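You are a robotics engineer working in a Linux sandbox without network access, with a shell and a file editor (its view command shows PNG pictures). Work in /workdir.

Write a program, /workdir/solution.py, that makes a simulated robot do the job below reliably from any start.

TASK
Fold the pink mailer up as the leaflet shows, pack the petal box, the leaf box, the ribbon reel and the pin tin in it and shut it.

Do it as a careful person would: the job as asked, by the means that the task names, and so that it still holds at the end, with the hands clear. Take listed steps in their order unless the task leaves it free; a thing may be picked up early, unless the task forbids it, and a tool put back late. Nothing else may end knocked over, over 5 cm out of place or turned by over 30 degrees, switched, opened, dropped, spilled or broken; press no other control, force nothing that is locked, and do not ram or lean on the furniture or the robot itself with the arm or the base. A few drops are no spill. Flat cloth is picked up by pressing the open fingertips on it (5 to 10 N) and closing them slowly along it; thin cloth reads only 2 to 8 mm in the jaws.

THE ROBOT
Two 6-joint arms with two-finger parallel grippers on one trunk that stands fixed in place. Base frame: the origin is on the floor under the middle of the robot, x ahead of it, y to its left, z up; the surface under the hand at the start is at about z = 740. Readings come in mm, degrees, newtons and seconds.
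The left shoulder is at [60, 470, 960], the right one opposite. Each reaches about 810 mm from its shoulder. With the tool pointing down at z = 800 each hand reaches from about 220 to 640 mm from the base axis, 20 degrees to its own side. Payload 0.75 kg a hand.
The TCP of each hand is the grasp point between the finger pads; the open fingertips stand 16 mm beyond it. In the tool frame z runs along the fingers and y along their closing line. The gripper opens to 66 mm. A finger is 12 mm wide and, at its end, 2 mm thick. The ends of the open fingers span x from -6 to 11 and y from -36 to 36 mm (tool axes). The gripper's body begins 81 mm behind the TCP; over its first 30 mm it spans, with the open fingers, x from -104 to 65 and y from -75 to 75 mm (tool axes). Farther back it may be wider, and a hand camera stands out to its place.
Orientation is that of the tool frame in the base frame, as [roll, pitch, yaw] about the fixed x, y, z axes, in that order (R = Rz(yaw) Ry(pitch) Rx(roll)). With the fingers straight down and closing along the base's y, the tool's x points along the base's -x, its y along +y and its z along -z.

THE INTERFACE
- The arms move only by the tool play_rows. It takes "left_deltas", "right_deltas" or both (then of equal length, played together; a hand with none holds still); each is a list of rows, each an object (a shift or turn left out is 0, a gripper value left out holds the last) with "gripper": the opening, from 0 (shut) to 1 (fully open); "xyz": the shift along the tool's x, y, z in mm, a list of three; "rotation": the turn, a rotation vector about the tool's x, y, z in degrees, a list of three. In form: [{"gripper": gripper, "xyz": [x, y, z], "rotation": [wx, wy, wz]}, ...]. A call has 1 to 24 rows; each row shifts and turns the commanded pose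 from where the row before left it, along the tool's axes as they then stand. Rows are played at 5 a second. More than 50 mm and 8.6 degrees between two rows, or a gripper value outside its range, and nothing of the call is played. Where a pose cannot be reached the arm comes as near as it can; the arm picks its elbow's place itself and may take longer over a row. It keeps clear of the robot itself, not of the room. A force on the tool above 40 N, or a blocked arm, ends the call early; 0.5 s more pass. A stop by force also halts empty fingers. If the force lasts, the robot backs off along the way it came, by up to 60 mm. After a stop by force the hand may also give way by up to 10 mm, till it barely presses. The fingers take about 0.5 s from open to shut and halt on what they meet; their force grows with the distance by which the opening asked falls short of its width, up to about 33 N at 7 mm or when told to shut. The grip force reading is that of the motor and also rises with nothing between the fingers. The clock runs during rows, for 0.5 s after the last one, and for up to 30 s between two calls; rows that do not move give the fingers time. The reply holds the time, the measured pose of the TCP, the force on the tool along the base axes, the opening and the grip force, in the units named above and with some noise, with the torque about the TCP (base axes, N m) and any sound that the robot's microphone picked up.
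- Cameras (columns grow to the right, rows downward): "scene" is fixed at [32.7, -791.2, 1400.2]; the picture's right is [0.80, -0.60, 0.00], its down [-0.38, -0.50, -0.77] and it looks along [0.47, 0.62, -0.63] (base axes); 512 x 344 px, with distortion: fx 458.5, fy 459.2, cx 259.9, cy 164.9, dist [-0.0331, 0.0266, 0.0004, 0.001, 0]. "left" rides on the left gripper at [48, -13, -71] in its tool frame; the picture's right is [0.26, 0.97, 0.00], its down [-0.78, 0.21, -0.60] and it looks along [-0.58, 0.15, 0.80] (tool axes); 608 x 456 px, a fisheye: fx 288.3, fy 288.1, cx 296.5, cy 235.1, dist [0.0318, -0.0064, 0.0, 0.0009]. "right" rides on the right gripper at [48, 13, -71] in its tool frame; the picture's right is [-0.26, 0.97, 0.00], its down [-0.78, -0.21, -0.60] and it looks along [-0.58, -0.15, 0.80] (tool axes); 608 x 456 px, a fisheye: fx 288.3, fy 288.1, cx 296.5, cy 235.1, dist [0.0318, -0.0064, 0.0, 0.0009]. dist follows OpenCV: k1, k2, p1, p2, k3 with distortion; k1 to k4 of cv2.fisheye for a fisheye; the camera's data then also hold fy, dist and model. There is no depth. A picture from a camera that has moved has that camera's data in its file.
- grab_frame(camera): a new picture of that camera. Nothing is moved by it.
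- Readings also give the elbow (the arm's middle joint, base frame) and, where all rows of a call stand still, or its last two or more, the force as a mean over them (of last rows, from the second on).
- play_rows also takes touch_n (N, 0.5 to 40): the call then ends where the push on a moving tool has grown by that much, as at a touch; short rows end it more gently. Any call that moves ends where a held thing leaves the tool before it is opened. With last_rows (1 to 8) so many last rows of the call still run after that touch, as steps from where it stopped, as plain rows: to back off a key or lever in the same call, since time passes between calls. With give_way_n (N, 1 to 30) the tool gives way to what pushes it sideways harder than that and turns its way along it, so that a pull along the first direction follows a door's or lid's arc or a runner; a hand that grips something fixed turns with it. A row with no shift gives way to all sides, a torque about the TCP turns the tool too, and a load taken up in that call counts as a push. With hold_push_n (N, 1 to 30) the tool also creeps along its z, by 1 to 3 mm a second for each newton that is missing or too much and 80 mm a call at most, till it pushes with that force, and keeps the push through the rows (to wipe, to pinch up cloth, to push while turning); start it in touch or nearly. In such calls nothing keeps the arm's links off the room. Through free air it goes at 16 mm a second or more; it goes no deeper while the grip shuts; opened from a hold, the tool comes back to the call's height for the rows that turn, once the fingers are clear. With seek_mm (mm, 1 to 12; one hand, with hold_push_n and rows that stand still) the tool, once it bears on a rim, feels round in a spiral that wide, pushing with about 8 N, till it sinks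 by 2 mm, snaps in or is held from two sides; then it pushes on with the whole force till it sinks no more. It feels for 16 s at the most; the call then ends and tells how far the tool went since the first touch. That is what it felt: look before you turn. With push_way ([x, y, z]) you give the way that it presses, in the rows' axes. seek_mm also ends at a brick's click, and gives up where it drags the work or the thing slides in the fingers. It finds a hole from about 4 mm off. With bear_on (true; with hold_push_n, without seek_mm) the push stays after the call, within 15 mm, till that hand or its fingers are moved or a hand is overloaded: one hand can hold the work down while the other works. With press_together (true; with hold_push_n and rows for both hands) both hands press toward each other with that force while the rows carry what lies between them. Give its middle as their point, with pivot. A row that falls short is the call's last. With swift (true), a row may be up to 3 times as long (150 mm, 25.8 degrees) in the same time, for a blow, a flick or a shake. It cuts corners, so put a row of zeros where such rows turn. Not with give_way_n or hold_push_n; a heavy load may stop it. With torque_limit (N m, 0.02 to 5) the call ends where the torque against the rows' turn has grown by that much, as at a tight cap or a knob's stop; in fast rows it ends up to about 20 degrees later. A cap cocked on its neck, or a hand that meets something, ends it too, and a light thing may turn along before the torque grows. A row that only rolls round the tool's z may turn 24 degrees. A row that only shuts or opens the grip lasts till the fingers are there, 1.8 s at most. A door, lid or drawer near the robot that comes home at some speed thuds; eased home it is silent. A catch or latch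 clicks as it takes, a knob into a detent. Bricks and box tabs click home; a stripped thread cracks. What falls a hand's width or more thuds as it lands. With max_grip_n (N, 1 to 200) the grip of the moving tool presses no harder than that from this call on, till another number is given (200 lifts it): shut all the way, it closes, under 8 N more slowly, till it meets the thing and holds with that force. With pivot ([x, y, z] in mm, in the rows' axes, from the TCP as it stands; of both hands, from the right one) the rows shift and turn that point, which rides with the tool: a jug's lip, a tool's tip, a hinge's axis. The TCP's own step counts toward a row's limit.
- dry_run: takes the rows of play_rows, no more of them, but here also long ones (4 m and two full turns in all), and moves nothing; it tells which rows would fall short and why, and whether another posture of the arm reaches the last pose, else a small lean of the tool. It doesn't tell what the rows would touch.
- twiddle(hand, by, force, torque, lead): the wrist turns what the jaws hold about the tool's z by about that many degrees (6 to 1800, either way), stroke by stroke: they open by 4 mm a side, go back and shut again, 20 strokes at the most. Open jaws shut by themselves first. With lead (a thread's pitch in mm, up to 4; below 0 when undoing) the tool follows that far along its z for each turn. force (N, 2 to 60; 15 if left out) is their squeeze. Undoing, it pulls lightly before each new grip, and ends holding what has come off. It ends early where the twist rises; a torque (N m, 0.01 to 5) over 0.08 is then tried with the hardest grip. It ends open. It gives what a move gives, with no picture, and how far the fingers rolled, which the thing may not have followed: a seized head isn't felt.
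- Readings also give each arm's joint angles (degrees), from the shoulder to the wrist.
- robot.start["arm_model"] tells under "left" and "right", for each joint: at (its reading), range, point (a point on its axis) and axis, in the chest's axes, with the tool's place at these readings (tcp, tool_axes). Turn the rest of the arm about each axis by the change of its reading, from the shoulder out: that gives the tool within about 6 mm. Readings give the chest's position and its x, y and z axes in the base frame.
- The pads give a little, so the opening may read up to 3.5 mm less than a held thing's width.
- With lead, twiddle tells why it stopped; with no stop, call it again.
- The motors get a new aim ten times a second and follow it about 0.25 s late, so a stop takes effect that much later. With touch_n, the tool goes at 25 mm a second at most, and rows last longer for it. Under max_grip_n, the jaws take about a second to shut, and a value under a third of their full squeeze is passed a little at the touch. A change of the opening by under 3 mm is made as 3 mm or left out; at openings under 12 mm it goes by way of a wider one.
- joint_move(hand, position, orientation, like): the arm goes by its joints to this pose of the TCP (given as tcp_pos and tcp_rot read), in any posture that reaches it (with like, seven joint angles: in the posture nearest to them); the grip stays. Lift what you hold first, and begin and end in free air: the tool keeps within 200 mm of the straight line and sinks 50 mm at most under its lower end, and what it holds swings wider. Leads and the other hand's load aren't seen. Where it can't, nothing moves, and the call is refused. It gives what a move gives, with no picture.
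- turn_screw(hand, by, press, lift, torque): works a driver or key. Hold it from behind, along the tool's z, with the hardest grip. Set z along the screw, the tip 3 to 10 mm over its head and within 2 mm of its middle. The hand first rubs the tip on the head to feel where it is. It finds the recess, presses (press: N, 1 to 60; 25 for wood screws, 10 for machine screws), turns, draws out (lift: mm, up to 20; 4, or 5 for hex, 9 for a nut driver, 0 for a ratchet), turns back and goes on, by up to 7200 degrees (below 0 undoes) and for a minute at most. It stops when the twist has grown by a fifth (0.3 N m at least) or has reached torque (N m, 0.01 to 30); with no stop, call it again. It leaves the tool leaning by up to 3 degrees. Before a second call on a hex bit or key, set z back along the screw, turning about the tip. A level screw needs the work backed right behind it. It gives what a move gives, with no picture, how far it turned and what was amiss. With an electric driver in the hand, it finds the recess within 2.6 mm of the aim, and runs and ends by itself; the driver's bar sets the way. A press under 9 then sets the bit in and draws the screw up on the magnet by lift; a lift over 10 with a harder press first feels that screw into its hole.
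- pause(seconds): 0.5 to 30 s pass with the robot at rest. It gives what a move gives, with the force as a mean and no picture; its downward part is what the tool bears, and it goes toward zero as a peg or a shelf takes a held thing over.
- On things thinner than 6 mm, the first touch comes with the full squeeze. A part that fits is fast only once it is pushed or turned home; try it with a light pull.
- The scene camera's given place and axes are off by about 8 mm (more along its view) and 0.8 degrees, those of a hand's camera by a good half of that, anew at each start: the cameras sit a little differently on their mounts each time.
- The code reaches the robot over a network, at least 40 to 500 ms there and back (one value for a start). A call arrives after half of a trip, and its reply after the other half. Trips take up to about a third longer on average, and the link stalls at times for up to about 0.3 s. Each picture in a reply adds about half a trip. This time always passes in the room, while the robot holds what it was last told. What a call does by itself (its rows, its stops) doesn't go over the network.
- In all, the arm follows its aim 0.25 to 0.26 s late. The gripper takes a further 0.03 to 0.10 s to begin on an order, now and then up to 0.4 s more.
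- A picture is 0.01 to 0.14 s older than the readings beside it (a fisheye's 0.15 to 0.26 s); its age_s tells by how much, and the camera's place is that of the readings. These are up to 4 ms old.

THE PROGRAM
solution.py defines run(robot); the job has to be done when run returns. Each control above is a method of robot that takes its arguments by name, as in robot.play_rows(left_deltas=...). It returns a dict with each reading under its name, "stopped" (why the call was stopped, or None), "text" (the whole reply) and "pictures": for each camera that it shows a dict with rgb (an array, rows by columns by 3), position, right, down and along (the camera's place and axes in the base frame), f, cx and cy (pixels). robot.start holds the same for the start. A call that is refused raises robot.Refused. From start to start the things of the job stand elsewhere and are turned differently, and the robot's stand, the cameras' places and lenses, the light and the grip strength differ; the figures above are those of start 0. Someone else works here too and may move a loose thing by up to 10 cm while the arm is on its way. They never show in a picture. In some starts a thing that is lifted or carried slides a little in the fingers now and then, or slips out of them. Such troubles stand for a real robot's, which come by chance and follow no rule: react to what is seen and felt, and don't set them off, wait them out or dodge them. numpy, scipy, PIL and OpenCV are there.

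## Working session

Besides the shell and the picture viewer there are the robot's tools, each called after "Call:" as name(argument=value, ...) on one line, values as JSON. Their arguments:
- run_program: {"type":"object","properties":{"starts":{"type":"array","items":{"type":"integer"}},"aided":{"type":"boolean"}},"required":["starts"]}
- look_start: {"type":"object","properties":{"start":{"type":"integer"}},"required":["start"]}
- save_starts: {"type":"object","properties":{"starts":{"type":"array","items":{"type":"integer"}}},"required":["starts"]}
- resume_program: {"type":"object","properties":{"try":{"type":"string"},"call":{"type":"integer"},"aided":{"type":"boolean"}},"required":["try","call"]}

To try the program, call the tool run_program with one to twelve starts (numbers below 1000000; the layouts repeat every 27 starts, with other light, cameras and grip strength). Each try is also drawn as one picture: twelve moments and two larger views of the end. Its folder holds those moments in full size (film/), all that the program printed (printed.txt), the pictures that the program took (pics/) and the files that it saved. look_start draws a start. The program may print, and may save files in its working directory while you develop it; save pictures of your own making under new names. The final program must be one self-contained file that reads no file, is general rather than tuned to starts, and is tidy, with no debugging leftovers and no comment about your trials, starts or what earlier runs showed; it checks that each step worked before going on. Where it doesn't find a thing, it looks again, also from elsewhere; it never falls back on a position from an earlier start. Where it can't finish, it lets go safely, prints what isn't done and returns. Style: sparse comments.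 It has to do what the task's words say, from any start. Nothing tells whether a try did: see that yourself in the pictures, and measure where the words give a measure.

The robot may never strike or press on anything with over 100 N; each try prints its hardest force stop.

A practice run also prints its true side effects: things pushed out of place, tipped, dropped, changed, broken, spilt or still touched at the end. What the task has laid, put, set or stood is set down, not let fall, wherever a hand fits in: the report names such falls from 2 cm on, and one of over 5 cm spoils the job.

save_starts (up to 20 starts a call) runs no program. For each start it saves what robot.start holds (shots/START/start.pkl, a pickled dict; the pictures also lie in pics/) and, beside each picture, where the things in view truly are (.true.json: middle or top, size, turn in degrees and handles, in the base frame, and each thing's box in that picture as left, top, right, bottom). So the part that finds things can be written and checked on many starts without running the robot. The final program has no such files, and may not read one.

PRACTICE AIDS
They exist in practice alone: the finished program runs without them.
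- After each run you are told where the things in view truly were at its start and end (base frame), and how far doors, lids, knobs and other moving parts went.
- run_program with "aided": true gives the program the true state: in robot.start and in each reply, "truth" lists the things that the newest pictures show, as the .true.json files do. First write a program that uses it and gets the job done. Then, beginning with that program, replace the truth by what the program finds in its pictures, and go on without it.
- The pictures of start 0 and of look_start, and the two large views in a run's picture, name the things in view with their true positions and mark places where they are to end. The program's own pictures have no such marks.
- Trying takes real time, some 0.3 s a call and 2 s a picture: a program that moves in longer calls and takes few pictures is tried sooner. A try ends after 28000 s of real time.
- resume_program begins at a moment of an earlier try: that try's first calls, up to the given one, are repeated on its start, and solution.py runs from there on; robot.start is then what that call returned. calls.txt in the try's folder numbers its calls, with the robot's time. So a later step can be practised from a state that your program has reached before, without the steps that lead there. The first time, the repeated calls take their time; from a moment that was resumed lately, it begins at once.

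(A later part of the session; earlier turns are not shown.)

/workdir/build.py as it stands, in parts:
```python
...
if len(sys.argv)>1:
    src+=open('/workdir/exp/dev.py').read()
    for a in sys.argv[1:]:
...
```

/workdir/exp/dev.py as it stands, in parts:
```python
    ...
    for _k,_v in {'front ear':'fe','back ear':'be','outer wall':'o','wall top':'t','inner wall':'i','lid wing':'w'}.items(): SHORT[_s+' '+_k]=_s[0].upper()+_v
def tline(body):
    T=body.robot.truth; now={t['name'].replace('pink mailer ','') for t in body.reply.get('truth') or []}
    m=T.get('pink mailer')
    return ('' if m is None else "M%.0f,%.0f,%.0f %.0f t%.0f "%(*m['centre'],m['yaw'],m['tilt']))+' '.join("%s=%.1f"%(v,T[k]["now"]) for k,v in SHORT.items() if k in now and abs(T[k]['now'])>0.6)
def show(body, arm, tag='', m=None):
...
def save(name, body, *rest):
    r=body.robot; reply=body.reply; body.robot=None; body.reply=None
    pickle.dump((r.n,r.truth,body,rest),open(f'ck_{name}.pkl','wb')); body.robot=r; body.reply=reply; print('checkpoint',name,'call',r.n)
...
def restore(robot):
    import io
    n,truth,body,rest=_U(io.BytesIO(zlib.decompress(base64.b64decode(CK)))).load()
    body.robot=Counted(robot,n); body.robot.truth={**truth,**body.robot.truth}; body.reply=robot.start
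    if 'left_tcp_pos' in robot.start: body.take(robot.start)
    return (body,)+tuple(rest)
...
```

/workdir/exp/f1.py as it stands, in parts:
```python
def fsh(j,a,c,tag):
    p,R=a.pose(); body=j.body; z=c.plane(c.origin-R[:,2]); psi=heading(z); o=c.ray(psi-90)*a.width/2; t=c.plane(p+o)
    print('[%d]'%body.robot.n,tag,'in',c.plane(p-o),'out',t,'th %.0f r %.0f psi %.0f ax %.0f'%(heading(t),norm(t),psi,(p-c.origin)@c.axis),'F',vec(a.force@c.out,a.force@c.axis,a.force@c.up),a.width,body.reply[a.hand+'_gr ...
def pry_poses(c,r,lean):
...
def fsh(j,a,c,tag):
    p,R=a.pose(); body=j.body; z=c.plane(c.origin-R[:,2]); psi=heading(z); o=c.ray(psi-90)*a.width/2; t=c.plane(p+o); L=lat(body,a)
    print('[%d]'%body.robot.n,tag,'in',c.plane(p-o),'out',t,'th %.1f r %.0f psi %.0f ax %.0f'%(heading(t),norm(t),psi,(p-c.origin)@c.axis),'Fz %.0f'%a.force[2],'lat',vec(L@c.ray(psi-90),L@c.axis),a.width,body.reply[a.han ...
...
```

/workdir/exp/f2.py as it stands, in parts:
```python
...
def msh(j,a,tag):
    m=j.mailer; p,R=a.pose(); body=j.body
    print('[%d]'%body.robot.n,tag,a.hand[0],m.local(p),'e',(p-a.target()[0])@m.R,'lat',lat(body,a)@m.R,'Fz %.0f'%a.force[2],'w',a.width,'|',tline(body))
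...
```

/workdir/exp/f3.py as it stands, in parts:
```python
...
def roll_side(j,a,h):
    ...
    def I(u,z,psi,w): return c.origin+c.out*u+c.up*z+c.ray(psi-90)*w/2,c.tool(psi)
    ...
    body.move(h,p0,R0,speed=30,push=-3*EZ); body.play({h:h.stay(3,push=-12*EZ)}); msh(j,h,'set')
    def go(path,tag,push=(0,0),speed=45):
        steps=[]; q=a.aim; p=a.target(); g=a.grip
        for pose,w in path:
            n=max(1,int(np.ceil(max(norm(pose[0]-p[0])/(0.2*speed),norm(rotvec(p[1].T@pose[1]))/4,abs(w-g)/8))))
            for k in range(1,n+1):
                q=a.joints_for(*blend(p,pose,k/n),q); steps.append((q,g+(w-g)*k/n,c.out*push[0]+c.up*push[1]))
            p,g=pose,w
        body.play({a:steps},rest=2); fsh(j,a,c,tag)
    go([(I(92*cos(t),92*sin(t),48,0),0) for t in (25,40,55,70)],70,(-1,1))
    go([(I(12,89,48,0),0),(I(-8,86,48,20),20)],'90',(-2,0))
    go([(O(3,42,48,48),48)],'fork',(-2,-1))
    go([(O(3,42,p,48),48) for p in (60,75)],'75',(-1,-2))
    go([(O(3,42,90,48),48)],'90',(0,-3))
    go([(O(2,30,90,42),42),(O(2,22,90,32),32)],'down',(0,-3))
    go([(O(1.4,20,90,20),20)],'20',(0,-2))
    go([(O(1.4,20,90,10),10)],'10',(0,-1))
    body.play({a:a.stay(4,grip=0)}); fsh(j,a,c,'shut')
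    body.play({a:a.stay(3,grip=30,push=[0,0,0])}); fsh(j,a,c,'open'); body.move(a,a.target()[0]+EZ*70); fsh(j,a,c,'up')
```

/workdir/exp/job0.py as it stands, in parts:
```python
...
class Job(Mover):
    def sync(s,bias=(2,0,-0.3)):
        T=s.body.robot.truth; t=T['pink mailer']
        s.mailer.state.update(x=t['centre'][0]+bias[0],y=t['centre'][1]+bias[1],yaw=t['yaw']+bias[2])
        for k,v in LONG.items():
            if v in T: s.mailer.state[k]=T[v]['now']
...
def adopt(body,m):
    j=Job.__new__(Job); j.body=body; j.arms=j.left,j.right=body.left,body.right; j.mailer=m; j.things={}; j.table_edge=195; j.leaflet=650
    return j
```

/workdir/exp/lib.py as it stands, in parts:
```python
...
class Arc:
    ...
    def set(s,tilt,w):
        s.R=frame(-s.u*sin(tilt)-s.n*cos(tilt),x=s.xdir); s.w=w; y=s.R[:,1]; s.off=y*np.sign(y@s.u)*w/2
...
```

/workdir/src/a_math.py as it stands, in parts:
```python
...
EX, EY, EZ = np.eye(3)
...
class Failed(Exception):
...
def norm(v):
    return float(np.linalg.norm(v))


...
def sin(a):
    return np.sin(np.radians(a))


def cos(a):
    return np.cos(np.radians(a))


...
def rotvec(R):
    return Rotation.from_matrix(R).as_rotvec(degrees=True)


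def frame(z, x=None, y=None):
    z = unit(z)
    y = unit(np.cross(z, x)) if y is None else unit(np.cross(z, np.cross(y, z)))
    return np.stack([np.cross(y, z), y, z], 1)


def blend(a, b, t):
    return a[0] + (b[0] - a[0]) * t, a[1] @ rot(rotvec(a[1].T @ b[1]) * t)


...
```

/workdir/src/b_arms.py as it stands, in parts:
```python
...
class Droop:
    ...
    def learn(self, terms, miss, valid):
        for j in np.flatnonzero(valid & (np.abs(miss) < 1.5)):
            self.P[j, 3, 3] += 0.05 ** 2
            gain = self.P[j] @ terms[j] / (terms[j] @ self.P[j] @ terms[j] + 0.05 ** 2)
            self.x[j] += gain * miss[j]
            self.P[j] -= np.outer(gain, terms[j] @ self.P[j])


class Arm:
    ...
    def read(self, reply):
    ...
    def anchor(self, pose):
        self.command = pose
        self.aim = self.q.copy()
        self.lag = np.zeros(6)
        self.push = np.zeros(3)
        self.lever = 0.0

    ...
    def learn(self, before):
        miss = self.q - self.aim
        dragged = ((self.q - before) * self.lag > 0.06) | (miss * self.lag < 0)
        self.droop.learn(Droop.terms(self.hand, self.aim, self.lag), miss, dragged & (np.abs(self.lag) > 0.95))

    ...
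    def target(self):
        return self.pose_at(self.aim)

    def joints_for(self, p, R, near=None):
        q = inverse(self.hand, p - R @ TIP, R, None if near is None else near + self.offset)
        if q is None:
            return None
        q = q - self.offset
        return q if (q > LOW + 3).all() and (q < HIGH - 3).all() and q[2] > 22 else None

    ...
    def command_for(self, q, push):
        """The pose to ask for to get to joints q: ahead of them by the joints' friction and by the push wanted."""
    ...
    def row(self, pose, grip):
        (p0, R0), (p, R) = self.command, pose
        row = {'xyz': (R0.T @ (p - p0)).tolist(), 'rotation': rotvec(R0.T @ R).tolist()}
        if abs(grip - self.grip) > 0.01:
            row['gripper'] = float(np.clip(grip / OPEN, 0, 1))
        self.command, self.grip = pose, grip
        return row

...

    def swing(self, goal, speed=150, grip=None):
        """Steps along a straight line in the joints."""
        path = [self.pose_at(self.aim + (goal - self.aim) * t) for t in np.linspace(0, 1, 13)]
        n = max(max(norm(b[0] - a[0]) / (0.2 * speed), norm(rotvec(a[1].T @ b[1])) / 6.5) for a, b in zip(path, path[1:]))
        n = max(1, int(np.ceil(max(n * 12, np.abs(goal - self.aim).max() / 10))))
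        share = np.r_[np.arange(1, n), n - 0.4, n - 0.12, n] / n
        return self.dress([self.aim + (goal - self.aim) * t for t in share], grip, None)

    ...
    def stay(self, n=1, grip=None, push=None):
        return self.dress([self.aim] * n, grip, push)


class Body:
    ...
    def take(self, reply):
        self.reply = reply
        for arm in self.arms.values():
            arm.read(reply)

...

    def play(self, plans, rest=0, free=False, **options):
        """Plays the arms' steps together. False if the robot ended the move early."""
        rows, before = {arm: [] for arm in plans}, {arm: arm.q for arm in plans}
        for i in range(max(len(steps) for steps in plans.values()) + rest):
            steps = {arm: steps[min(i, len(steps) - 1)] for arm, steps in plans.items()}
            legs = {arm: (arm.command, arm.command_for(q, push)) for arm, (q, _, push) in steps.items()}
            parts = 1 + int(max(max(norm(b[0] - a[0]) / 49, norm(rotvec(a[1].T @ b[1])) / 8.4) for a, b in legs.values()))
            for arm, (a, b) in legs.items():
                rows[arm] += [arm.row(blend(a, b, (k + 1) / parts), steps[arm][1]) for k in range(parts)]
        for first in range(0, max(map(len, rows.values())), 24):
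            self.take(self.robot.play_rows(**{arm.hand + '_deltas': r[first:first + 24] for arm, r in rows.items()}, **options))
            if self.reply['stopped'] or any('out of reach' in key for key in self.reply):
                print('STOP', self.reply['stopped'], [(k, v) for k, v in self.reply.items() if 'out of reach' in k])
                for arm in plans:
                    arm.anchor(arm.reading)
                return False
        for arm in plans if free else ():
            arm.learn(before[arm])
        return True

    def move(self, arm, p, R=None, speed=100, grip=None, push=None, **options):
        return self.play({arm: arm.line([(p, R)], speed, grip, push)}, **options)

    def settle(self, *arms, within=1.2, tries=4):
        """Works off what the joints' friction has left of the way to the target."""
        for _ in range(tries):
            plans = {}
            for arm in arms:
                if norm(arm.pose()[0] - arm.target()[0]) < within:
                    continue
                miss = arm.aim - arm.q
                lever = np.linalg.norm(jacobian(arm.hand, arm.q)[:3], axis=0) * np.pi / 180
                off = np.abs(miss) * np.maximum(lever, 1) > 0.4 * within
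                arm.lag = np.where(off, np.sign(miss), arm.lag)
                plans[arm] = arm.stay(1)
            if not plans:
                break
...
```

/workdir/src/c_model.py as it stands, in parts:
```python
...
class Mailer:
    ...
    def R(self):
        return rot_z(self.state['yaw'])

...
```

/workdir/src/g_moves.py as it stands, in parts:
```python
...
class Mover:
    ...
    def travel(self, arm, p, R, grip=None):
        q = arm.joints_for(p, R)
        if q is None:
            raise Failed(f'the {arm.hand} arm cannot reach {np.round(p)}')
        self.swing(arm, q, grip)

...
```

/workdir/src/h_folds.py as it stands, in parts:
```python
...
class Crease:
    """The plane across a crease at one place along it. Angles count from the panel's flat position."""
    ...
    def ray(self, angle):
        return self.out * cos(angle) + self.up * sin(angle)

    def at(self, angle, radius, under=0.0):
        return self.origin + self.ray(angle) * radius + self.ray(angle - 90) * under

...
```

Call:
resume_program(try="034_start17", call=226, aided=true)

```text
start 17: the program ran to its end; ended at 557 s after 21 calls; force stops 0; side effects: kit box front is still touched; picture: runs/036_start17/film.png
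truly, at the start (base frame, mm): pink mailer middle [313.0, 48.0, 741.0], turned -88.0 degrees; petal box middle [377.0, 341.0, 749.0], turned -130.0 degrees; pink mailer inside top [317.0, 48.0, 743.0], turned -88.0 degrees; leaf box middle [284.0, -254.0, 748.0], turned -111.0 degrees; ribbon reel middle [543.0, 245.0, 749.0], turned -92.0 degrees; pin tin middle [466.0, -199.0, 748.0], turned -123.0 degrees; pink mailer left inner wall middle [307.0, 222.0, 741.0], turned to 0.0 degrees (shut 90.0, open 0.0); pink mailer left wall top middle [308.0, 193.0, 741.0], turned to 0.0 degrees (shut 90.0, open 0.0); pink mailer left outer wall middle [309.0, 163.0, 741.0], turned to -0.0 degrees (shut 90.0, open 0.0); pink mailer left back ear middle [389.0, 160.0, 741.0], turned to 0.0 degrees (shut 90.0, open 0.0); pink mailer right wall top middle [318.0, -96.0, 741.0], turned to 0.0 degrees (shut 90.0, open 0.0); pink mailer right inner wall middle [319.0, -126.0, 741.0], turned to 0.0 degrees (shut 90.0, open 0.0); pink mailer right front ear middle [237.0, -63.0, 741.0], turned to -0.0 degrees (shut 90.0, open 0.0); pink mailer right outer wall middle [317.0, -67.0, 741.0], turned to -0.0 degrees (shut 90.0, open 0.0); pink mailer left front ear middle [230.0, 154.0, 741.0], turned to -0.0 degrees (shut 90.0, open 0.0); pink mailer left lid wing middle [471.0, 150.0, 741.0], turned to 0.0 degrees (shut 90.0, open 0.0)
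truly, at the end (base frame, mm): pink mailer middle [380.0, 4.0, 743.0], turned -90.0 degrees; petal box middle [377.0, 341.0, 749.0], turned -130.0 degrees; pink mailer inside top [384.0, 4.0, 744.0], turned -90.0 degrees; leaf box middle [330.0, -400.0, 748.0], turned -111.0 degrees; ribbon reel middle [543.0, 245.0, 749.0], turned -92.0 degrees; pin tin middle [480.0, -401.0, 748.0], turned -123.0 degrees; pink mailer left front ear middle [320.0, 113.0, 766.0], turned to -13.2 degrees (shut 90.0, open 0.0); pink mailer right inner wall middle [379.0, -93.0, 803.0], turned to 67.7 degrees (shut 90.0, open 0.0); pink mailer front wall middle [325.0, 5.0, 769.0], turned to 88.9 degrees (shut 90.0, open 0.0); pink mailer right wall top middle [379.0, -116.0, 789.0], turned to 35.6 degrees (shut 90.0, open 0.0); pink mailer left outer wall middle [381.0, 119.0, 742.0], turned to 0.8 degrees (shut 90.0, open 0.0); pink mailer right outer wall middle [379.0, -100.0, 765.0], turned to 51.9 degrees (shut 90.0, open 0.0); pink mailer right front ear middle [348.0, -80.0, 769.0], turned to 90.1 degrees (shut 90.0, open 0.0); pink mailer left wall top middle [381.0, 149.0, 742.0], turned to 0.1 degrees (shut 90.0, open 0.0); pink mailer right lid wing middle [490.0, -92.0, 821.0], turned to 1.3 degrees (shut 90.0, open 0.0); pink mailer left inner wall middle [381.0, 178.0, 742.0], turned to -0.0 degrees (shut 90.0, open 0.0)
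truly, parts that move: pink mailer left inner wall turns from 90 (shut) to 0 (open) degrees: 0 at the start, 0 to 0 on the way, -0 at the end; pink mailer left wall top turns from 90 (shut) to 0 (open) degrees: 0 at the start, 0 to 0.1 on the way, 0.1 at the end; pink mailer left outer wall turns from 90 (shut) to 0 (open) degrees: -0 at the start, -0 to 0.8 on the way, 0.8 at the end; pink mailer left back ear turns from 90 (shut) to 0 (open) degrees: 0 at the start, -27.7 to 0 on the way, -27.7 at the end; pink mailer right wall top turns from 90 (shut) to 0 (open) degrees: 0 at the start, 0 to 68.7 on the way, 35.6 at the end; pink mailer right inner wall turns from 90 (shut) to 0 (open) degrees: 0 at the start, 0 to 122.1 on the way, 67.7 at the end; pink mailer right front ear turns from 90 (shut) to 0 (open) degrees: -0 at the start, -0 to 111.5 on the way, 90.1 at the end; pink mailer right outer wall turns from 90 (shut) to 0 (open) degrees: -0 at the start, -0 to 91.2 on the way, 51.9 at the end
 F=89.9 Lfe=-13.2 Lo=0.8 Rfe=103.3 Rbe=94.5 Ro=18.2 Rt=9.0 Ri=8.0
[236] 70 in [30.4 86.8] out [30.4 86.8] th 70.7 r 92 psi 47 ax -1 Fz -4 lat [3.4 0.7] 0.0 24.9 M379,5,742 -89 t0 F=89.5 Lfe=-13.2 Lo=0.8 Rfe=103.3 Rbe=94.5 Ro=67.9 Rt=7.1 Ri=6.1 Rw=1.3
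[237] 90 in [-8.9 87.7] out [ 5.5 74.4] th 85.8 r 75 psi 47 ax -0 Fz 3 lat [2.4 3.7] 19.6 0.2 M379,5,742 -90 t0 F=89.5 Lfe=-13.2 Lo=0.8 Rfe=103.3 Rbe=94.5 Ro=91.0 Rt=11.2 Ri=8.9 Rw=1.3
[238] fork in [-33.8  75.9] out [ 1.8 43.4] th 87.7 r 43 psi 48 ax -1 Fz 8 lat [0.1 3.4] 48.2 1.5 M379,5,741 -90 t0 F=89.3 B=76.6 Lfe=-13.2 Lo=0.8 Rfe=111.5 Rbe=95.1 Ro=91.2 Rt=46.3 Ri=13.5
[239] 75 in [-43.2  55.3] out [ 2.8 42.6] th 86.3 r 43 psi 75 ax -1 Fz 4 lat [3.9 2.9] 47.7 0.0 M379,5,742 -90 t0 F=89.3 B=77.7 Lfe=-13.2 Lo=0.8 Rfe=110.9 Rbe=100.3 Ro=91.2 Rt=68.7 Ri=23.4
[240] 90 in [-44.   41.1] out [ 3.7 40.7] th 84.8 r 41 psi 90 ax -1 Fz 3 lat [6.4 3.4] 47.7 0.0 M379,5,741 -90 t0 F=89.3 B=77.9 Lfe=-13.2 Lo=0.8 Rfe=110.3 Rbe=99.2 Ro=91.2 Rt=66.6 Ri=45.7
[241] down in [-28.9  21.4] out [ 3.7 21.3] th 80.2 r 22 psi 90 ax -2 Fz 3 lat [-0.4 -0.6] 32.6 0.6 M379,5,742 -90 t0 F=89.4 B=78.1 Lfe=-13.2 Lo=0.8 Rfe=97.1 Rbe=91.4 Ro=89.3 Rt=58.3 Ri=89.3
   [242] {'stopped in row 4 (right hand)': 'the held thing left the tool; the commanded pose is now the measured one'}
STOP stopped in row 4 (right hand): the held thing left the tool; the commanded pose is now the measured one []
[242] 20 in [-17.4  21.2] out [ 3.5 21.2] th 80.6 r 21 psi 90 ax -2 Fz 0 lat [0.7 0.9] 20.9 2.7 M379,5,741 -90 t0 F=89.4 B=78.8 Lfe=-13.2 Lo=0.8 Rfe=89.5 Rbe=89.3 Ro=89.2 Rt=53.0 Ri=108.6
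[243] 10 in [-8.2 23.1] out [ 2.2 23.1] th 84.5 r 23 psi 90 ax -2 Fz -6 lat [-5.2 -3.4] 10.4 10.4 M380,5,743 -90 t1 F=89.3 B=79.6 Lfe=-13.2 Lo=0.8 Rfe=90.0 Rbe=90.0 Ro=90.5 Rt=54.1 Ri=121.8
[244] shut in [-6.2 23.4] out [ 1.8 23.4] th 85.6 r 23 psi 90 ax -2 Fz -5 lat [-3.4 -1.7] 8.0 31.7 M381,5,743 -90 t1 F=89.4 B=80.3 Lfe=-13.2 Lo=0.8 Rfe=89.9 Rbe=90.0 Ro=90.5 Rt=57.2 Ri=122.1
[245] open in [-20.2  28.6] out [10.  28.1] th 70.3 r 30 psi 89 ax -4 Fz -3 lat [-3.8 -1.8] 30.2 0.6 M381,5,742 -90 t0 F=88.7 B=80.5 Lfe=-13.2 Lo=0.8 Rfe=90.1 Rbe=89.1 Ro=88.5 Rt=49.8 Ri=104.2
[246] up in [-19.8 100.2] out [10.2 99.6] th 84.2 r 100 psi 89 ax -5 Fz -4 lat [-2.3 -0.4] 30.0 0.1 M380,4,743 -90 t1 F=88.9 Lfe=-13.2 Lo=0.8 Rfe=90.1 Rbe=87.9 Ro=51.9 Rt=35.6 Ri=67.7 Rw=1.3
   look M380,4,743 -90 t1 F=88.9 Lfe=-13.2 Lo=0.8 Rfe=90.1 Rbe=87.9 Ro=51.9 Rt=35.6 Ri=67.7 Rw=1.3
checkpoint p8 call 247
```

```bash
cd /workdir; python3 - <<'E'
s=open('src/b_arms.py').read()
a=s.index("    def play(self"); b=s.index("    def move(self")
s=s[:a]+'''    def play(self, plans, rest=0, free=False, **options):
        """Plays the arms' steps together. False if the robot ended the move early."""
        before, aims = {arm: arm.q for arm in plans}, []
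        for i in range(max(len(steps) for steps in plans.values()) + rest):
            steps = {arm: steps[min(i, len(steps) - 1)] for arm, steps in plans.items()}
            aims.append({arm: (arm.command_for(q, push), grip) for arm, (q, grip, push) in steps.items()})
        self.sounds = ''
        while aims:
            rows, done = {arm: [] for arm in plans}, []
            for aim in aims:
                legs = {arm: (arm.command, pose) for arm, (pose, _) in aim.items()}
                parts = 1 + int(max(max(norm(b[0] - a[0]) / 49, norm(rotvec(a[1].T @ b[1])) / 8.4) for a, b in legs.values()))
                if len(done) + parts > 24:
                    break
                done += [done[-1] + 1 if done else 1] * parts
                for arm, (a, b) in legs.items():
                    rows[arm] += [arm.row(blend(a, b, (k + 1) / parts), aim[arm][1]) for k in range(parts)]
            self.take(self.robot.play_rows(**{arm.hand + '_deltas': r for arm, r in rows.items()}, **options))
            stop = self.reply['stopped'] or ''
            if 'left the tool' in stop:
                self.slipped = True
                for arm in plans:
                    arm.command, arm.grip = arm.reading, -1.0
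                aims = aims[min(done[int(stop.split()[3]) - 1], len(aims) - 1):]
            elif stop or any('out of reach' in key for key in self.reply):
                print('STOP', self.reply['stopped'], [(k, v) for k, v in self.reply.items() if 'out of reach' in k])
                for arm in plans:
                    arm.anchor(arm.reading)
                return False
            else:
                aims = aims[done[-1]:]
        for arm in plans if free else ():
            arm.learn(before[arm])
        return True

'''+s[b:]
s=s.replace('''    def swing(self, goal, speed=150''','''    def follow(self, stations, speed=45):
        """Steps through stations of pose, opening and push, all three changing evenly."""
        steps, (a, grip, push), q = [], (self.target(), self.grip, self.push), self.aim
        for b, new_grip, new_push in stations:
            n = max(1, int(np.ceil(max(norm(b[0] - a[0]) / (0.2 * speed), norm(rotvec(a[1].T @ b[1])) / 4, abs(new_grip - grip) / 8))))
            for t in np.arange(1, n + 1) / n:
                q = self.joints_for(*blend(a, b, t), q)
                if q is None:
                    raise Failed(f'the {self.hand} arm cannot reach {np.round(b[0])}')
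                steps.append((q, grip + (new_grip - grip) * t, push + (new_push - push) * t))
            a, grip, push = b, new_grip, new_push
        return steps

    def swing(self, goal, speed=150''')
open('src/b_arms.py','w').write(s)
s=open('exp/f3.py').read()
a=s.index("    def go(path")
s=s[:a]+'''    def go(path,tag,push=(0,0),speed=45):
        body.play({a:a.follow([(p,w,c.out*push[0]+c.up*push[1]) for p,w in path],speed)},rest=2); tag and fsh(j,a,c,tag)
    go([(I(92*cos(t),92*sin(t),48,0),0) for t in (25,40,55,70)],0,(-1,1))
    go([(I(12,89,48,0),0),(I(-8,86,48,20),20)],0,(-2,0))
    go([(O(3,42,48,42),42)],'fork',(-2,-1))
    go([(O(3,42,p,w),w) for p,w in ((58,34),(66,30))],'66',(-1,-5))
    go([(O(3,38,p,w),w) for p,w in ((78,32),(90,32))],'90',(0,-6))
    go([(O(2,30,90,28),28),(O(2,26,90,22),22)],'down',(0,-6))
    go([(O(1.4,24,90,14),14)],'14',(0,-6))
    return c,go,O
def trim_back(j,a):
    body,m=j.body,j.mailer; s=-a.side
    c=Crease(m,'back',84*s); b=m.state['back']; Rt=frame(-EZ,x=-m.R[:,1])
    P=lambda t:c.at(t,28,-32)
    j.travel(a,P(b)+EZ*50,Rt,35); body.move(a,P(b)+EZ*20,free=True); body.settle(a); body.move(a,P(b),speed=40)
    body.play({a:a.stay(3,grip=0)})
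    body.move(a,P(92),speed=20,push=c.ray(230)*7,rest=4); msh(j,a,'trim')
    body.play({a:a.stay(2,push=[0,0,0])}); body.play({a:a.stay(3,grip=25)}); body.move(a,a.target()[0]+EZ*60); msh(j,a,'  free')
'''
open('exp/f3.py','w').write(s)
s=open('exp/f1.py').read()
s=s.replace("a.width,body.reply[a.hand+'_grasp_force'],tline(body))","a.width,body.reply[a.hand+'_grasp_force'],tline(body))")
open('exp/f1.py','w').write(s)
s=open('exp/dev.py').read()
s=s.replace("if k in now and abs(T[k]['now'])>0.6)","if k in now and abs(T[k]['now'])>2 and v not in MUTE)").replace("def tline","MUTE=set()\ndef tline")
open('exp/dev.py','w').write(s)
E
cat > exp/e22.py <<'E'
def run(robot):
    body,m=restore(robot); L,R=body.left,body.right; j=adopt(body,m); j.sync(); MUTE.update(('Lfe','Lbe','L','T'))
    trim_back(j,R); j.sync()
    c,go,O=roll_side(j,R,L); save('p7b',body,m)
    body.play({R:R.stay(5,grip=0)},max_grip_n=12); fsh(j,R,c,'shut')
    for f in (12,18): body.play({R:R.stay(5,push=-f*EZ)}); fsh(j,R,c,f)
    body.play({R:R.stay(3,push=[0,0,0])}); body.play({R:R.stay(3,grip=30)},max_grip_n=200); fsh(j,R,c,'open')
    body.move(R,R.target()[0]+EZ*70); fsh(j,R,c,'up'); j.sync(); save('p8',body,m)
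E
python3 build.py exp/lib.py exp/job0.py exp/f1.py exp/f2.py exp/f3.py exp/e22.py runs/034_start17/ck_p7.pkl
```

```text
(no output)
```

Call:
resume_program(try="034_start17", call=226, aided=true)

```text
start 17: the program ran to its end; ended at 577 s after 33 calls; force stops 0; side effects: kit box front is still touched; picture: runs/037_start17/film.png
truly, at the start (base frame, mm): pink mailer middle [313.0, 48.0, 741.0], turned -88.0 degrees; petal box middle [377.0, 341.0, 749.0], turned -130.0 degrees; pink mailer inside top [317.0, 48.0, 743.0], turned -88.0 degrees; leaf box middle [284.0, -254.0, 748.0], turned -111.0 degrees; ribbon reel middle [543.0, 245.0, 749.0], turned -92.0 degrees; pin tin middle [466.0, -199.0, 748.0], turned -123.0 degrees; pink mailer left inner wall middle [307.0, 222.0, 741.0], turned to 0.0 degrees (shut 90.0, open 0.0); pink mailer left wall top middle [308.0, 193.0, 741.0], turned to 0.0 degrees (shut 90.0, open 0.0); pink mailer left outer wall middle [309.0, 163.0, 741.0], turned to -0.0 degrees (shut 90.0, open 0.0); pink mailer left back ear middle [389.0, 160.0, 741.0], turned to 0.0 degrees (shut 90.0, open 0.0); pink mailer right wall top middle [318.0, -96.0, 741.0], turned to 0.0 degrees (shut 90.0, open 0.0); pink mailer right inner wall middle [319.0, -126.0, 741.0], turned to 0.0 degrees (shut 90.0, open 0.0); pink mailer right front ear middle [237.0, -63.0, 741.0], turned to -0.0 degrees (shut 90.0, open 0.0); pink mailer right outer wall middle [317.0, -67.0, 741.0], turned to -0.0 degrees (shut 90.0, open 0.0); pink mailer left front ear middle [230.0, 154.0, 741.0], turned to -0.0 degrees (shut 90.0, open 0.0); pink mailer left lid wing middle [471.0, 150.0, 741.0], turned to 0.0 degrees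 (shut 90.0, open 0.0)
truly, at the end (base frame, mm): pink mailer middle [380.0, 4.0, 743.0], turned -90.0 degrees; petal box middle [377.0, 341.0, 749.0], turned -130.0 degrees; pink mailer inside top [384.0, 4.0, 745.0], turned -90.0 degrees; leaf box middle [330.0, -400.0, 748.0], turned -111.0 degrees; ribbon reel middle [543.0, 245.0, 749.0], turned -92.0 degrees; pin tin middle [480.0, -401.0, 748.0], turned -123.0 degrees; pink mailer left front ear middle [320.0, 113.0, 766.0], turned to -13.2 degrees (shut 90.0, open 0.0); pink mailer right inner wall middle [380.0, -92.0, 808.0], turned to 39.0 degrees (shut 90.0, open 0.0); pink mailer front wall middle [325.0, 5.0, 770.0], turned to 89.1 degrees (shut 90.0, open 0.0); pink mailer right wall top middle [380.0, -115.0, 791.0], turned to 55.3 degrees (shut 90.0, open 0.0); pink mailer left outer wall middle [380.0, 119.0, 742.0], turned to 1.3 degrees (shut 90.0, open 0.0); pink mailer right outer wall middle [380.0, -100.0, 767.0], turned to 51.7 degrees (shut 90.0, open 0.0); pink mailer right front ear middle [349.0, -80.0, 771.0], turned to 89.4 degrees (shut 90.0, open 0.0); pink mailer left wall top middle [380.0, 149.0, 742.0], turned to 0.6 degrees (shut 90.0, open 0.0); pink mailer right lid wing middle [485.0, -90.0, 827.0], turned to 1.3 degrees (shut 90.0, open 0.0); pink mailer left inner wall middle [380.0, 178.0, 742.0], turned to 0.3 degrees (shut 90.0, open 0.0)
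truly, parts that move: pink mailer left inner wall turns from 90 (shut) to 0 (open) degrees: 0 at the start, 0 to 0.4 on the way, 0.3 at the end; pink mailer left wall top turns from 90 (shut) to 0 (open) degrees: 0 at the start, 0 to 0.6 on the way, 0.6 at the end; pink mailer left outer wall turns from 90 (shut) to 0 (open) degrees: -0 at the start, -0 to 1.9 on the way, 1.3 at the end; pink mailer left back ear turns from 90 (shut) to 0 (open) degrees: 0 at the start, -25.6 to 0 on the way, -25.6 at the end; pink mailer right wall top turns from 90 (shut) to 0 (open) degrees: 0 at the start, 0 to 97.9 on the way, 55.3 at the end; pink mailer right inner wall turns from 90 (shut) to 0 (open) degrees: 0 at the start, 0 to 70.6 on the way, 39 at the end; pink mailer right front ear turns from 90 (shut) to 0 (open) degrees: -0 at the start, -0 to 106.3 on the way, 89.4 at the end; pink mailer right outer wall turns from 90 (shut) to 0 (open) degrees: -0 at the start, -0 to 91 on the way, 51.7 at the end
1,5,741 -93 t0 F=89.1 B=89.5 Rfe=103.4 Rbe=91.6
[237]   free r [84.9 21.4 86.4] e [ 0.9 -0.1 -1.9] lat [-1.8  1.1  0. ] Fz -3 w 24.8 | M382,6,742 -92 t0 F=88.7 B=86.9 Rfe=103.4 Rbe=90.1
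[241] lifted l [-46.9 -61.8  44.3] e [-0.3 -0.4 -2.7] lat [1.1 4.1 0.6] Fz -4 w 1.8 | M377,1,760 -89 t10 F=80.8 B=85.5
[243] under in [96.7 19.3] out [96.7 19.3] th 11.3 r 99 psi 48 ax -7 Fz -4 lat [ 3.7 -4.8] 0.0 25.5 M379,6,759 -89 t10 F=81.5 Rfe=103.3 Rbe=90.1 Ro=6.3 Rt=5.2 Ri=4.6
[245] set l [-50.6 -60.4  21.1] e [-4.1  1.  -0.9] lat [ 2.  -4.3  1.1] Fz 18 w 2.0 | M379,7,742 -89 t0 F=89.9 Rfe=103.3 Rbe=90.1 Ro=17.8 Rt=9.0 Ri=8.0
[248] fork in [-29.5  72.5] out [ 1.5 44.1] th 88.0 r 44 psi 47 ax -0 Fz 5 lat [1.  3.1] 42.1 1.8 M379,6,741 -89 t0 F=89.7 Rfe=106.3 Rbe=99.6 Ro=91.0 Rt=47.7 Ri=12.9
[249] 66 in [-23.9  52.4] out [ 4.1 39.9] th 84.1 r 40 psi 66 ax 0 Fz 4 lat [1.8 1.1] 30.7 0.8 M379,6,742 -89 t0 F=89.7 Rfe=103.4 Rbe=94.6 Ro=89.1 Rt=89.3 Ri=9.9
[250] 90 in [-28.4  35.8] out [ 2.1 35.6] th 86.7 r 36 psi 90 ax 1 Fz 4 lat [4.6 2.6] 30.5 0.6 M379,6,741 -90 t0 F=89.7 B=85.8 Rfe=98.1 Rbe=95.0 Ro=90.6 Rt=95.6 Ri=35.0
   [251] {'stopped in row 3 (right hand)': 'the held thing left the tool; the commanded pose is now the measured one'}
[252] down in [-18.7  26.5] out [ 1.6 26.5] th 86.6 r 27 psi 90 ax -1 Fz 1 lat [-2.4 -1.7] 20.3 4.7 M380,6,741 -90 t0 F=89.3 B=86.3 Rfe=93.7 Rbe=92.6 Ro=90.4 Rt=97.9 Ri=59.7
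[253] 14 in [-16.3  26.8] out [ 2.  26.7] th 85.6 r 27 psi 90 ax -2 Fz -3 lat [-7.3 -3.7] 18.3 19.2 M380,6,742 -90 t0 F=89.2 B=86.3 Rfe=89.4 Rbe=89.6 Ro=88.9 Rt=94.9 Ri=66.0
checkpoint p7b call 253
[254] shut in [-15.8  27.1] out [ 2.5 26.9] th 84.7 r 27 psi 90 ax -1 Fz -4 lat [-6.7 -3.8] 18.3 13.6 M380,6,742 -90 t0 F=89.2 B=86.3 Rfe=89.4 Rbe=89.6 Ro=88.9 Rt=94.5 Ri=66.5
[255] 12 in [-14.6  26.9] out [ 3.5 26.8] th 82.6 r 27 psi 90 ax -0 Fz 1 lat [-4.9 -2.6] 18.1 12.5 M380,5,742 -90 t0 F=89.0 B=86.3 Rfe=89.4 Rbe=89.4 Ro=88.9 Rt=93.4 Ri=68.1
[256] 18 in [-14.6  27. ] out [ 3.5 26.8] th 82.4 r 27 psi 89 ax -0 Fz 5 lat [-2.9 -1.1] 18.2 12.9 M380,5,742 -90 t0 F=89.0 B=86.3 Rfe=89.4 Rbe=89.4 Ro=88.9 Rt=93.4 Ri=68.1
[258] open in [-22.3  33.8] out [ 7.7 33.4] th 77.0 r 34 psi 89 ax -3 Fz -2 lat [-2.7 -1.5] 30.0 0.8 M380,4,742 -90 t1 F=89.0 B=86.3 Rfe=89.4 Rbe=89.1 Ro=87.5 Rt=86.2 Ri=57.6
[259] up in [-21.4 104.5] out [  8.3 104. ] th 85.5 r 104 psi 89 ax -4 Fz -4 lat [-1.2 -0. ] 29.7 0.0 M380,4,743 -90 t1 F=89.1 Rfe=89.4 Rbe=88.8 Ro=51.7 Rt=55.3 Ri=39.0
checkpoint p8 call 259
```

```bash
cd /workdir && ls -la . src exp runs | head -120 && wc -l src/* exp/*.py
```

```text
.:
total 92696
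drwxr-xr-x  9 agent agent     4096 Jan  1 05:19 .
drwxr-xr-x 22 root  root      4096 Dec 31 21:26 ..
-rw-r--r--  1 agent agent     1291 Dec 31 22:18 an1.py
-rw-r--r--  1 agent agent      498 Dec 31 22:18 an2.py
-rw-r--r--  1 agent agent 21465728 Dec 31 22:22 avg.npy
-rw-r--r--  1 agent agent      484 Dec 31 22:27 build.py
-rw-r--r--  1 agent agent    70663 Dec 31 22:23 camfits.pkl
drwxr-xr-x  2 agent agent     4096 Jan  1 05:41 exp
-rw-r--r--  1 agent agent 73222923 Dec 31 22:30 fgroups.pkl
-rw-r--r--  1 agent agent     3791 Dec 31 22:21 fit0.py
-rw-r--r--  1 agent agent     3189 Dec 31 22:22 fit1.py
-rw-r--r--  1 agent agent     1576 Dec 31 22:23 fit2.py
-rw-r--r--  1 agent agent     1575 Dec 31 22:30 fit3.py
-rw-r--r--  1 agent agent     2585 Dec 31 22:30 fit4.py
-rw-r--r--  1 agent agent      786 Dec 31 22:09 mont.py
drwxr-xr-x  2 agent agent     4096 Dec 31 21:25 pics
-rw-r--r--  1 agent agent      465 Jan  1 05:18 plan.py
drwxr-xr-x 38 agent agent     4096 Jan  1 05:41 runs
drwxr-xr-x 29 agent agent     4096 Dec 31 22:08 shots
-rw-r--r--  1 agent agent    66648 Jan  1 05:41 solution.py
drwxr-xr-x  2 agent agent     4096 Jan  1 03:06 src
drwxr-xr-x  3 agent agent     4096 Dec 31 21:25 start0
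-rw-r--r--  1 agent agent      736 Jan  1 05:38 t1.py
-rw-r--r--  1 agent agent      587 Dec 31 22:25 util.py
drwxr-xr-x  2 agent agent     4096 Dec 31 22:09 v

exp:
total 144
drwxr-xr-x 2 agent agent 4096 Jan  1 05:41 .
drwxr-xr-x 9 agent agent 4096 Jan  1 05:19 ..
-rw-r--r-- 1 agent agent 2110 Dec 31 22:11 base.py
-rw-r--r-- 1 agent agent 1410 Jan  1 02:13 cal.py
-rw-r--r-- 1 agent agent 1299 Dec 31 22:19 cam.py
-rw-r--r-- 1 agent agent 2726 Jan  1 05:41 dev.py
-rw-r--r-- 1 agent agent 1230 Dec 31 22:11 e1.py
-rw-r--r-- 1 agent agent  984 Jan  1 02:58 e10.py
-rw-r--r-- 1 agent agent  346 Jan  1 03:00 e11.py
-rw-r--r-- 1 agent agent 1367 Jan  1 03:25 e12.py
-rw-r--r-- 1 agent agent  386 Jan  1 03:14 e13.py
-rw-r--r-- 1 agent agent 1514 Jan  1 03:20 e14.py
-rw-r--r-- 1 agent agent 1468 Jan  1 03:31 e15.py
-rw-r--r-- 1 agent agent 1480 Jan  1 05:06 e16.py
-rw-r--r-- 1 agent agent 1039 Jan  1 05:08 e17.py
-rw-r--r-- 1 agent agent  384 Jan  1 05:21 e18.py
-rw-r--r-- 1 agent agent  236 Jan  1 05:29 e19.py
-rw-r--r-- 1 agent agent 1782 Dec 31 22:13 e2.py
-rw-r--r-- 1 agent agent  663 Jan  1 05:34 e20.py
-rw-r--r-- 1 agent agent  154 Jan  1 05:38 e21.py
-rw-r--r-- 1 agent agent  542 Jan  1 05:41 e22.py
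-rw-r--r-- 1 agent agent 1585 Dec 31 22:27 e3.py
-rw-r--r-- 1 agent agent  758 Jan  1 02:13 e4.py
-rw-r--r-- 1 agent agent 1025 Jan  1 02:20 e5.py
-rw-r--r-- 1 agent agent  663 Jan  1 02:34 e6.py
-rw-r--r-- 1 agent agent 1307 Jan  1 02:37 e7.py
-rw-r--r-- 1 agent agent  360 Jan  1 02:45 e8.py
-rw-r--r-- 1 agent agent  934 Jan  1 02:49 e9.py
-rw-r--r-- 1 agent agent 6008 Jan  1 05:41 f1.py
-rw-r--r-- 1 agent agent 3629 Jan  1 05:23 f2.py
-rw-r--r-- 1 agent agent 2865 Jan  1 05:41 f3.py
-rw-r--r-- 1 agent agent 2298 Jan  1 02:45 job0.py
-rw-r--r-- 1 agent agent 1706 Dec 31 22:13 kin.py
-rw-r--r-- 1 agent agent 4155 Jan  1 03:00 lib.py

runs:
total 152
drwxr-xr-x 38 agent agent 4096 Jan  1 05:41 .
drwxr-xr-x  9 agent agent 4096 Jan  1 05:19 ..
drwxr-xr-x  4 agent agent 4096 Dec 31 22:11 003_start15
drwxr-xr-x  4 agent agent 4096 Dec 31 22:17 004_start15
drwxr-xr-x  4 agent agent 4096 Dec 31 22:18 004_start17
drwxr-xr-x  4 agent agent 4096 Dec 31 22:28 005_start17
drwxr-xr-x  4 agent agent 4096 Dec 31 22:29 006_start17
drwxr-xr-x  4 agent agent 4096 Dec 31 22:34 007_start17
drwxr-xr-x  4 agent agent 4096 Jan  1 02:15 008_start17
drwxr-xr-x  4 agent agent 4096 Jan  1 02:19 009_start17
drwxr-xr-x  4 agent agent 4096 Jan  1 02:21 010_start17
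drwxr-xr-x  4 agent agent 4096 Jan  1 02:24 011_start17
drwxr-xr-x  4 agent agent 4096 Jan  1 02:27 012_start17
drwxr-xr-x  3 agent agent 4096 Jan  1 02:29 013_start17
drwxr-xr-x  4 agent agent 4096 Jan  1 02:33 014_start17
drwxr-xr-x  4 agent agent 4096 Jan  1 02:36 015_start17
drwxr-xr-x  4 agent agent 4096 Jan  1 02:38 016_start17
drwxr-xr-x  4 agent agent 4096 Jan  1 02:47 017_start17
drwxr-xr-x  4 agent agent 4096 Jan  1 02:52 018_start17
drwxr-xr-x  3 agent agent 4096 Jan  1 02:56 019_start17
drwxr-xr-x  3 agent agent 4096 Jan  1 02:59 020_start17
drwxr-xr-x  3 agent agent 4096 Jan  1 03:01 021_start17
drwxr-xr-x  3 agent agent 4096 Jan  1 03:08 022_start17
drwxr-xr-x  3 agent agent 4096 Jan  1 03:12 023_start17
drwxr-xr-x  3 agent agent 4096 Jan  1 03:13 024_start17
drwxr-xr-x  4 agent agent 4096 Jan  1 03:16 025_start17
drwxr-xr-x  3 agent agent 4096 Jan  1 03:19 026_start17
drwxr-xr-x  3 agent agent 4096 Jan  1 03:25 027_start17
drwxr-xr-x  3 agent agent 4096 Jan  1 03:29 028_start17
drwxr-xr-x  3 agent agent 4096 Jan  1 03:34 029_start17
drwxr-xr-x  3 agent agent 4096 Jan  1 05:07 030_start17
drwxr-xr-x  4 agent agent 4096 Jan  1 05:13 031_start17
drwxr-xr-x  4 agent agent 4096 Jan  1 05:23 032_start17
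drwxr-xr-x  4 agent agent 4096 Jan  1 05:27 033_start17
drwxr-xr-x  4 agent agent 4096 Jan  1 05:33 034_start17
drwxr-xr-x  4 agent agent 4096 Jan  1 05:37 035_start17
drwxr-xr-x  4 agent agent 4096 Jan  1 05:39 036_start17
drwxr-xr-x  4 agent agent 4096 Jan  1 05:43 037_start17

src:
total 56
drwxr-xr-x 2 agent agent  4096 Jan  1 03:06 .
drwxr-xr-x 9 agent agent  4096 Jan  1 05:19 ..
-rw-r--r-- 1 agent agent  5506 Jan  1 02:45 a_math.py
-rw-r--r-- 1 agent agent 11393 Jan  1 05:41 b_arms.py
-rw-r--r-- 1 agent agent  6986 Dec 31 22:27 c_model.py
-rw-r--r-- 1 agent agent  6038 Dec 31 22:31 d_calib.py
-rw-r--r-- 1 agent agent  3084 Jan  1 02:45 e_space.py
-rw-r--r-- 1 agent agent  3897 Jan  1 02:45 g_moves.py
-rw-r--r-- 1 agent agent  1560 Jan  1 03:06 h_folds.py
  173 src/a_math.py
  255 src/b_arms.py
  144 src/c_model.py
  126 src/d_calib.py
   73 src/e_space.py
   85 src/g_moves.py
   41 src/h_folds.py
   41 exp/base.py
   23 exp/cal.py
   21 exp/cam.py
   46 exp/dev.py
   24 exp/e1.py
   20 exp/e10.py
    5 exp/e11.py
   18 exp/e12.py
    6 exp/e13.py
   23 exp/e14.py
   20 exp/e15.py
   21 exp/e16.py
   16 exp/e17.py
    7 exp/e18.py
    3 exp/e19.py
   27 exp/e2.py
   11 exp/e20.py
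    3 exp/e21.py
    8 exp/e22.py
   24 exp/e3.py
   10 exp/e4.py
   19 exp/e5.py
   12 exp/e6.py
   23 exp/e7.py
    6 exp/e8.py
   16 exp/e9.py
   89 exp/f1.py
   53 exp/f2.py
   45 exp/f3.py
   30 exp/job0.py
   31 exp/kin.py
   71 exp/lib.py
 1669 total
```

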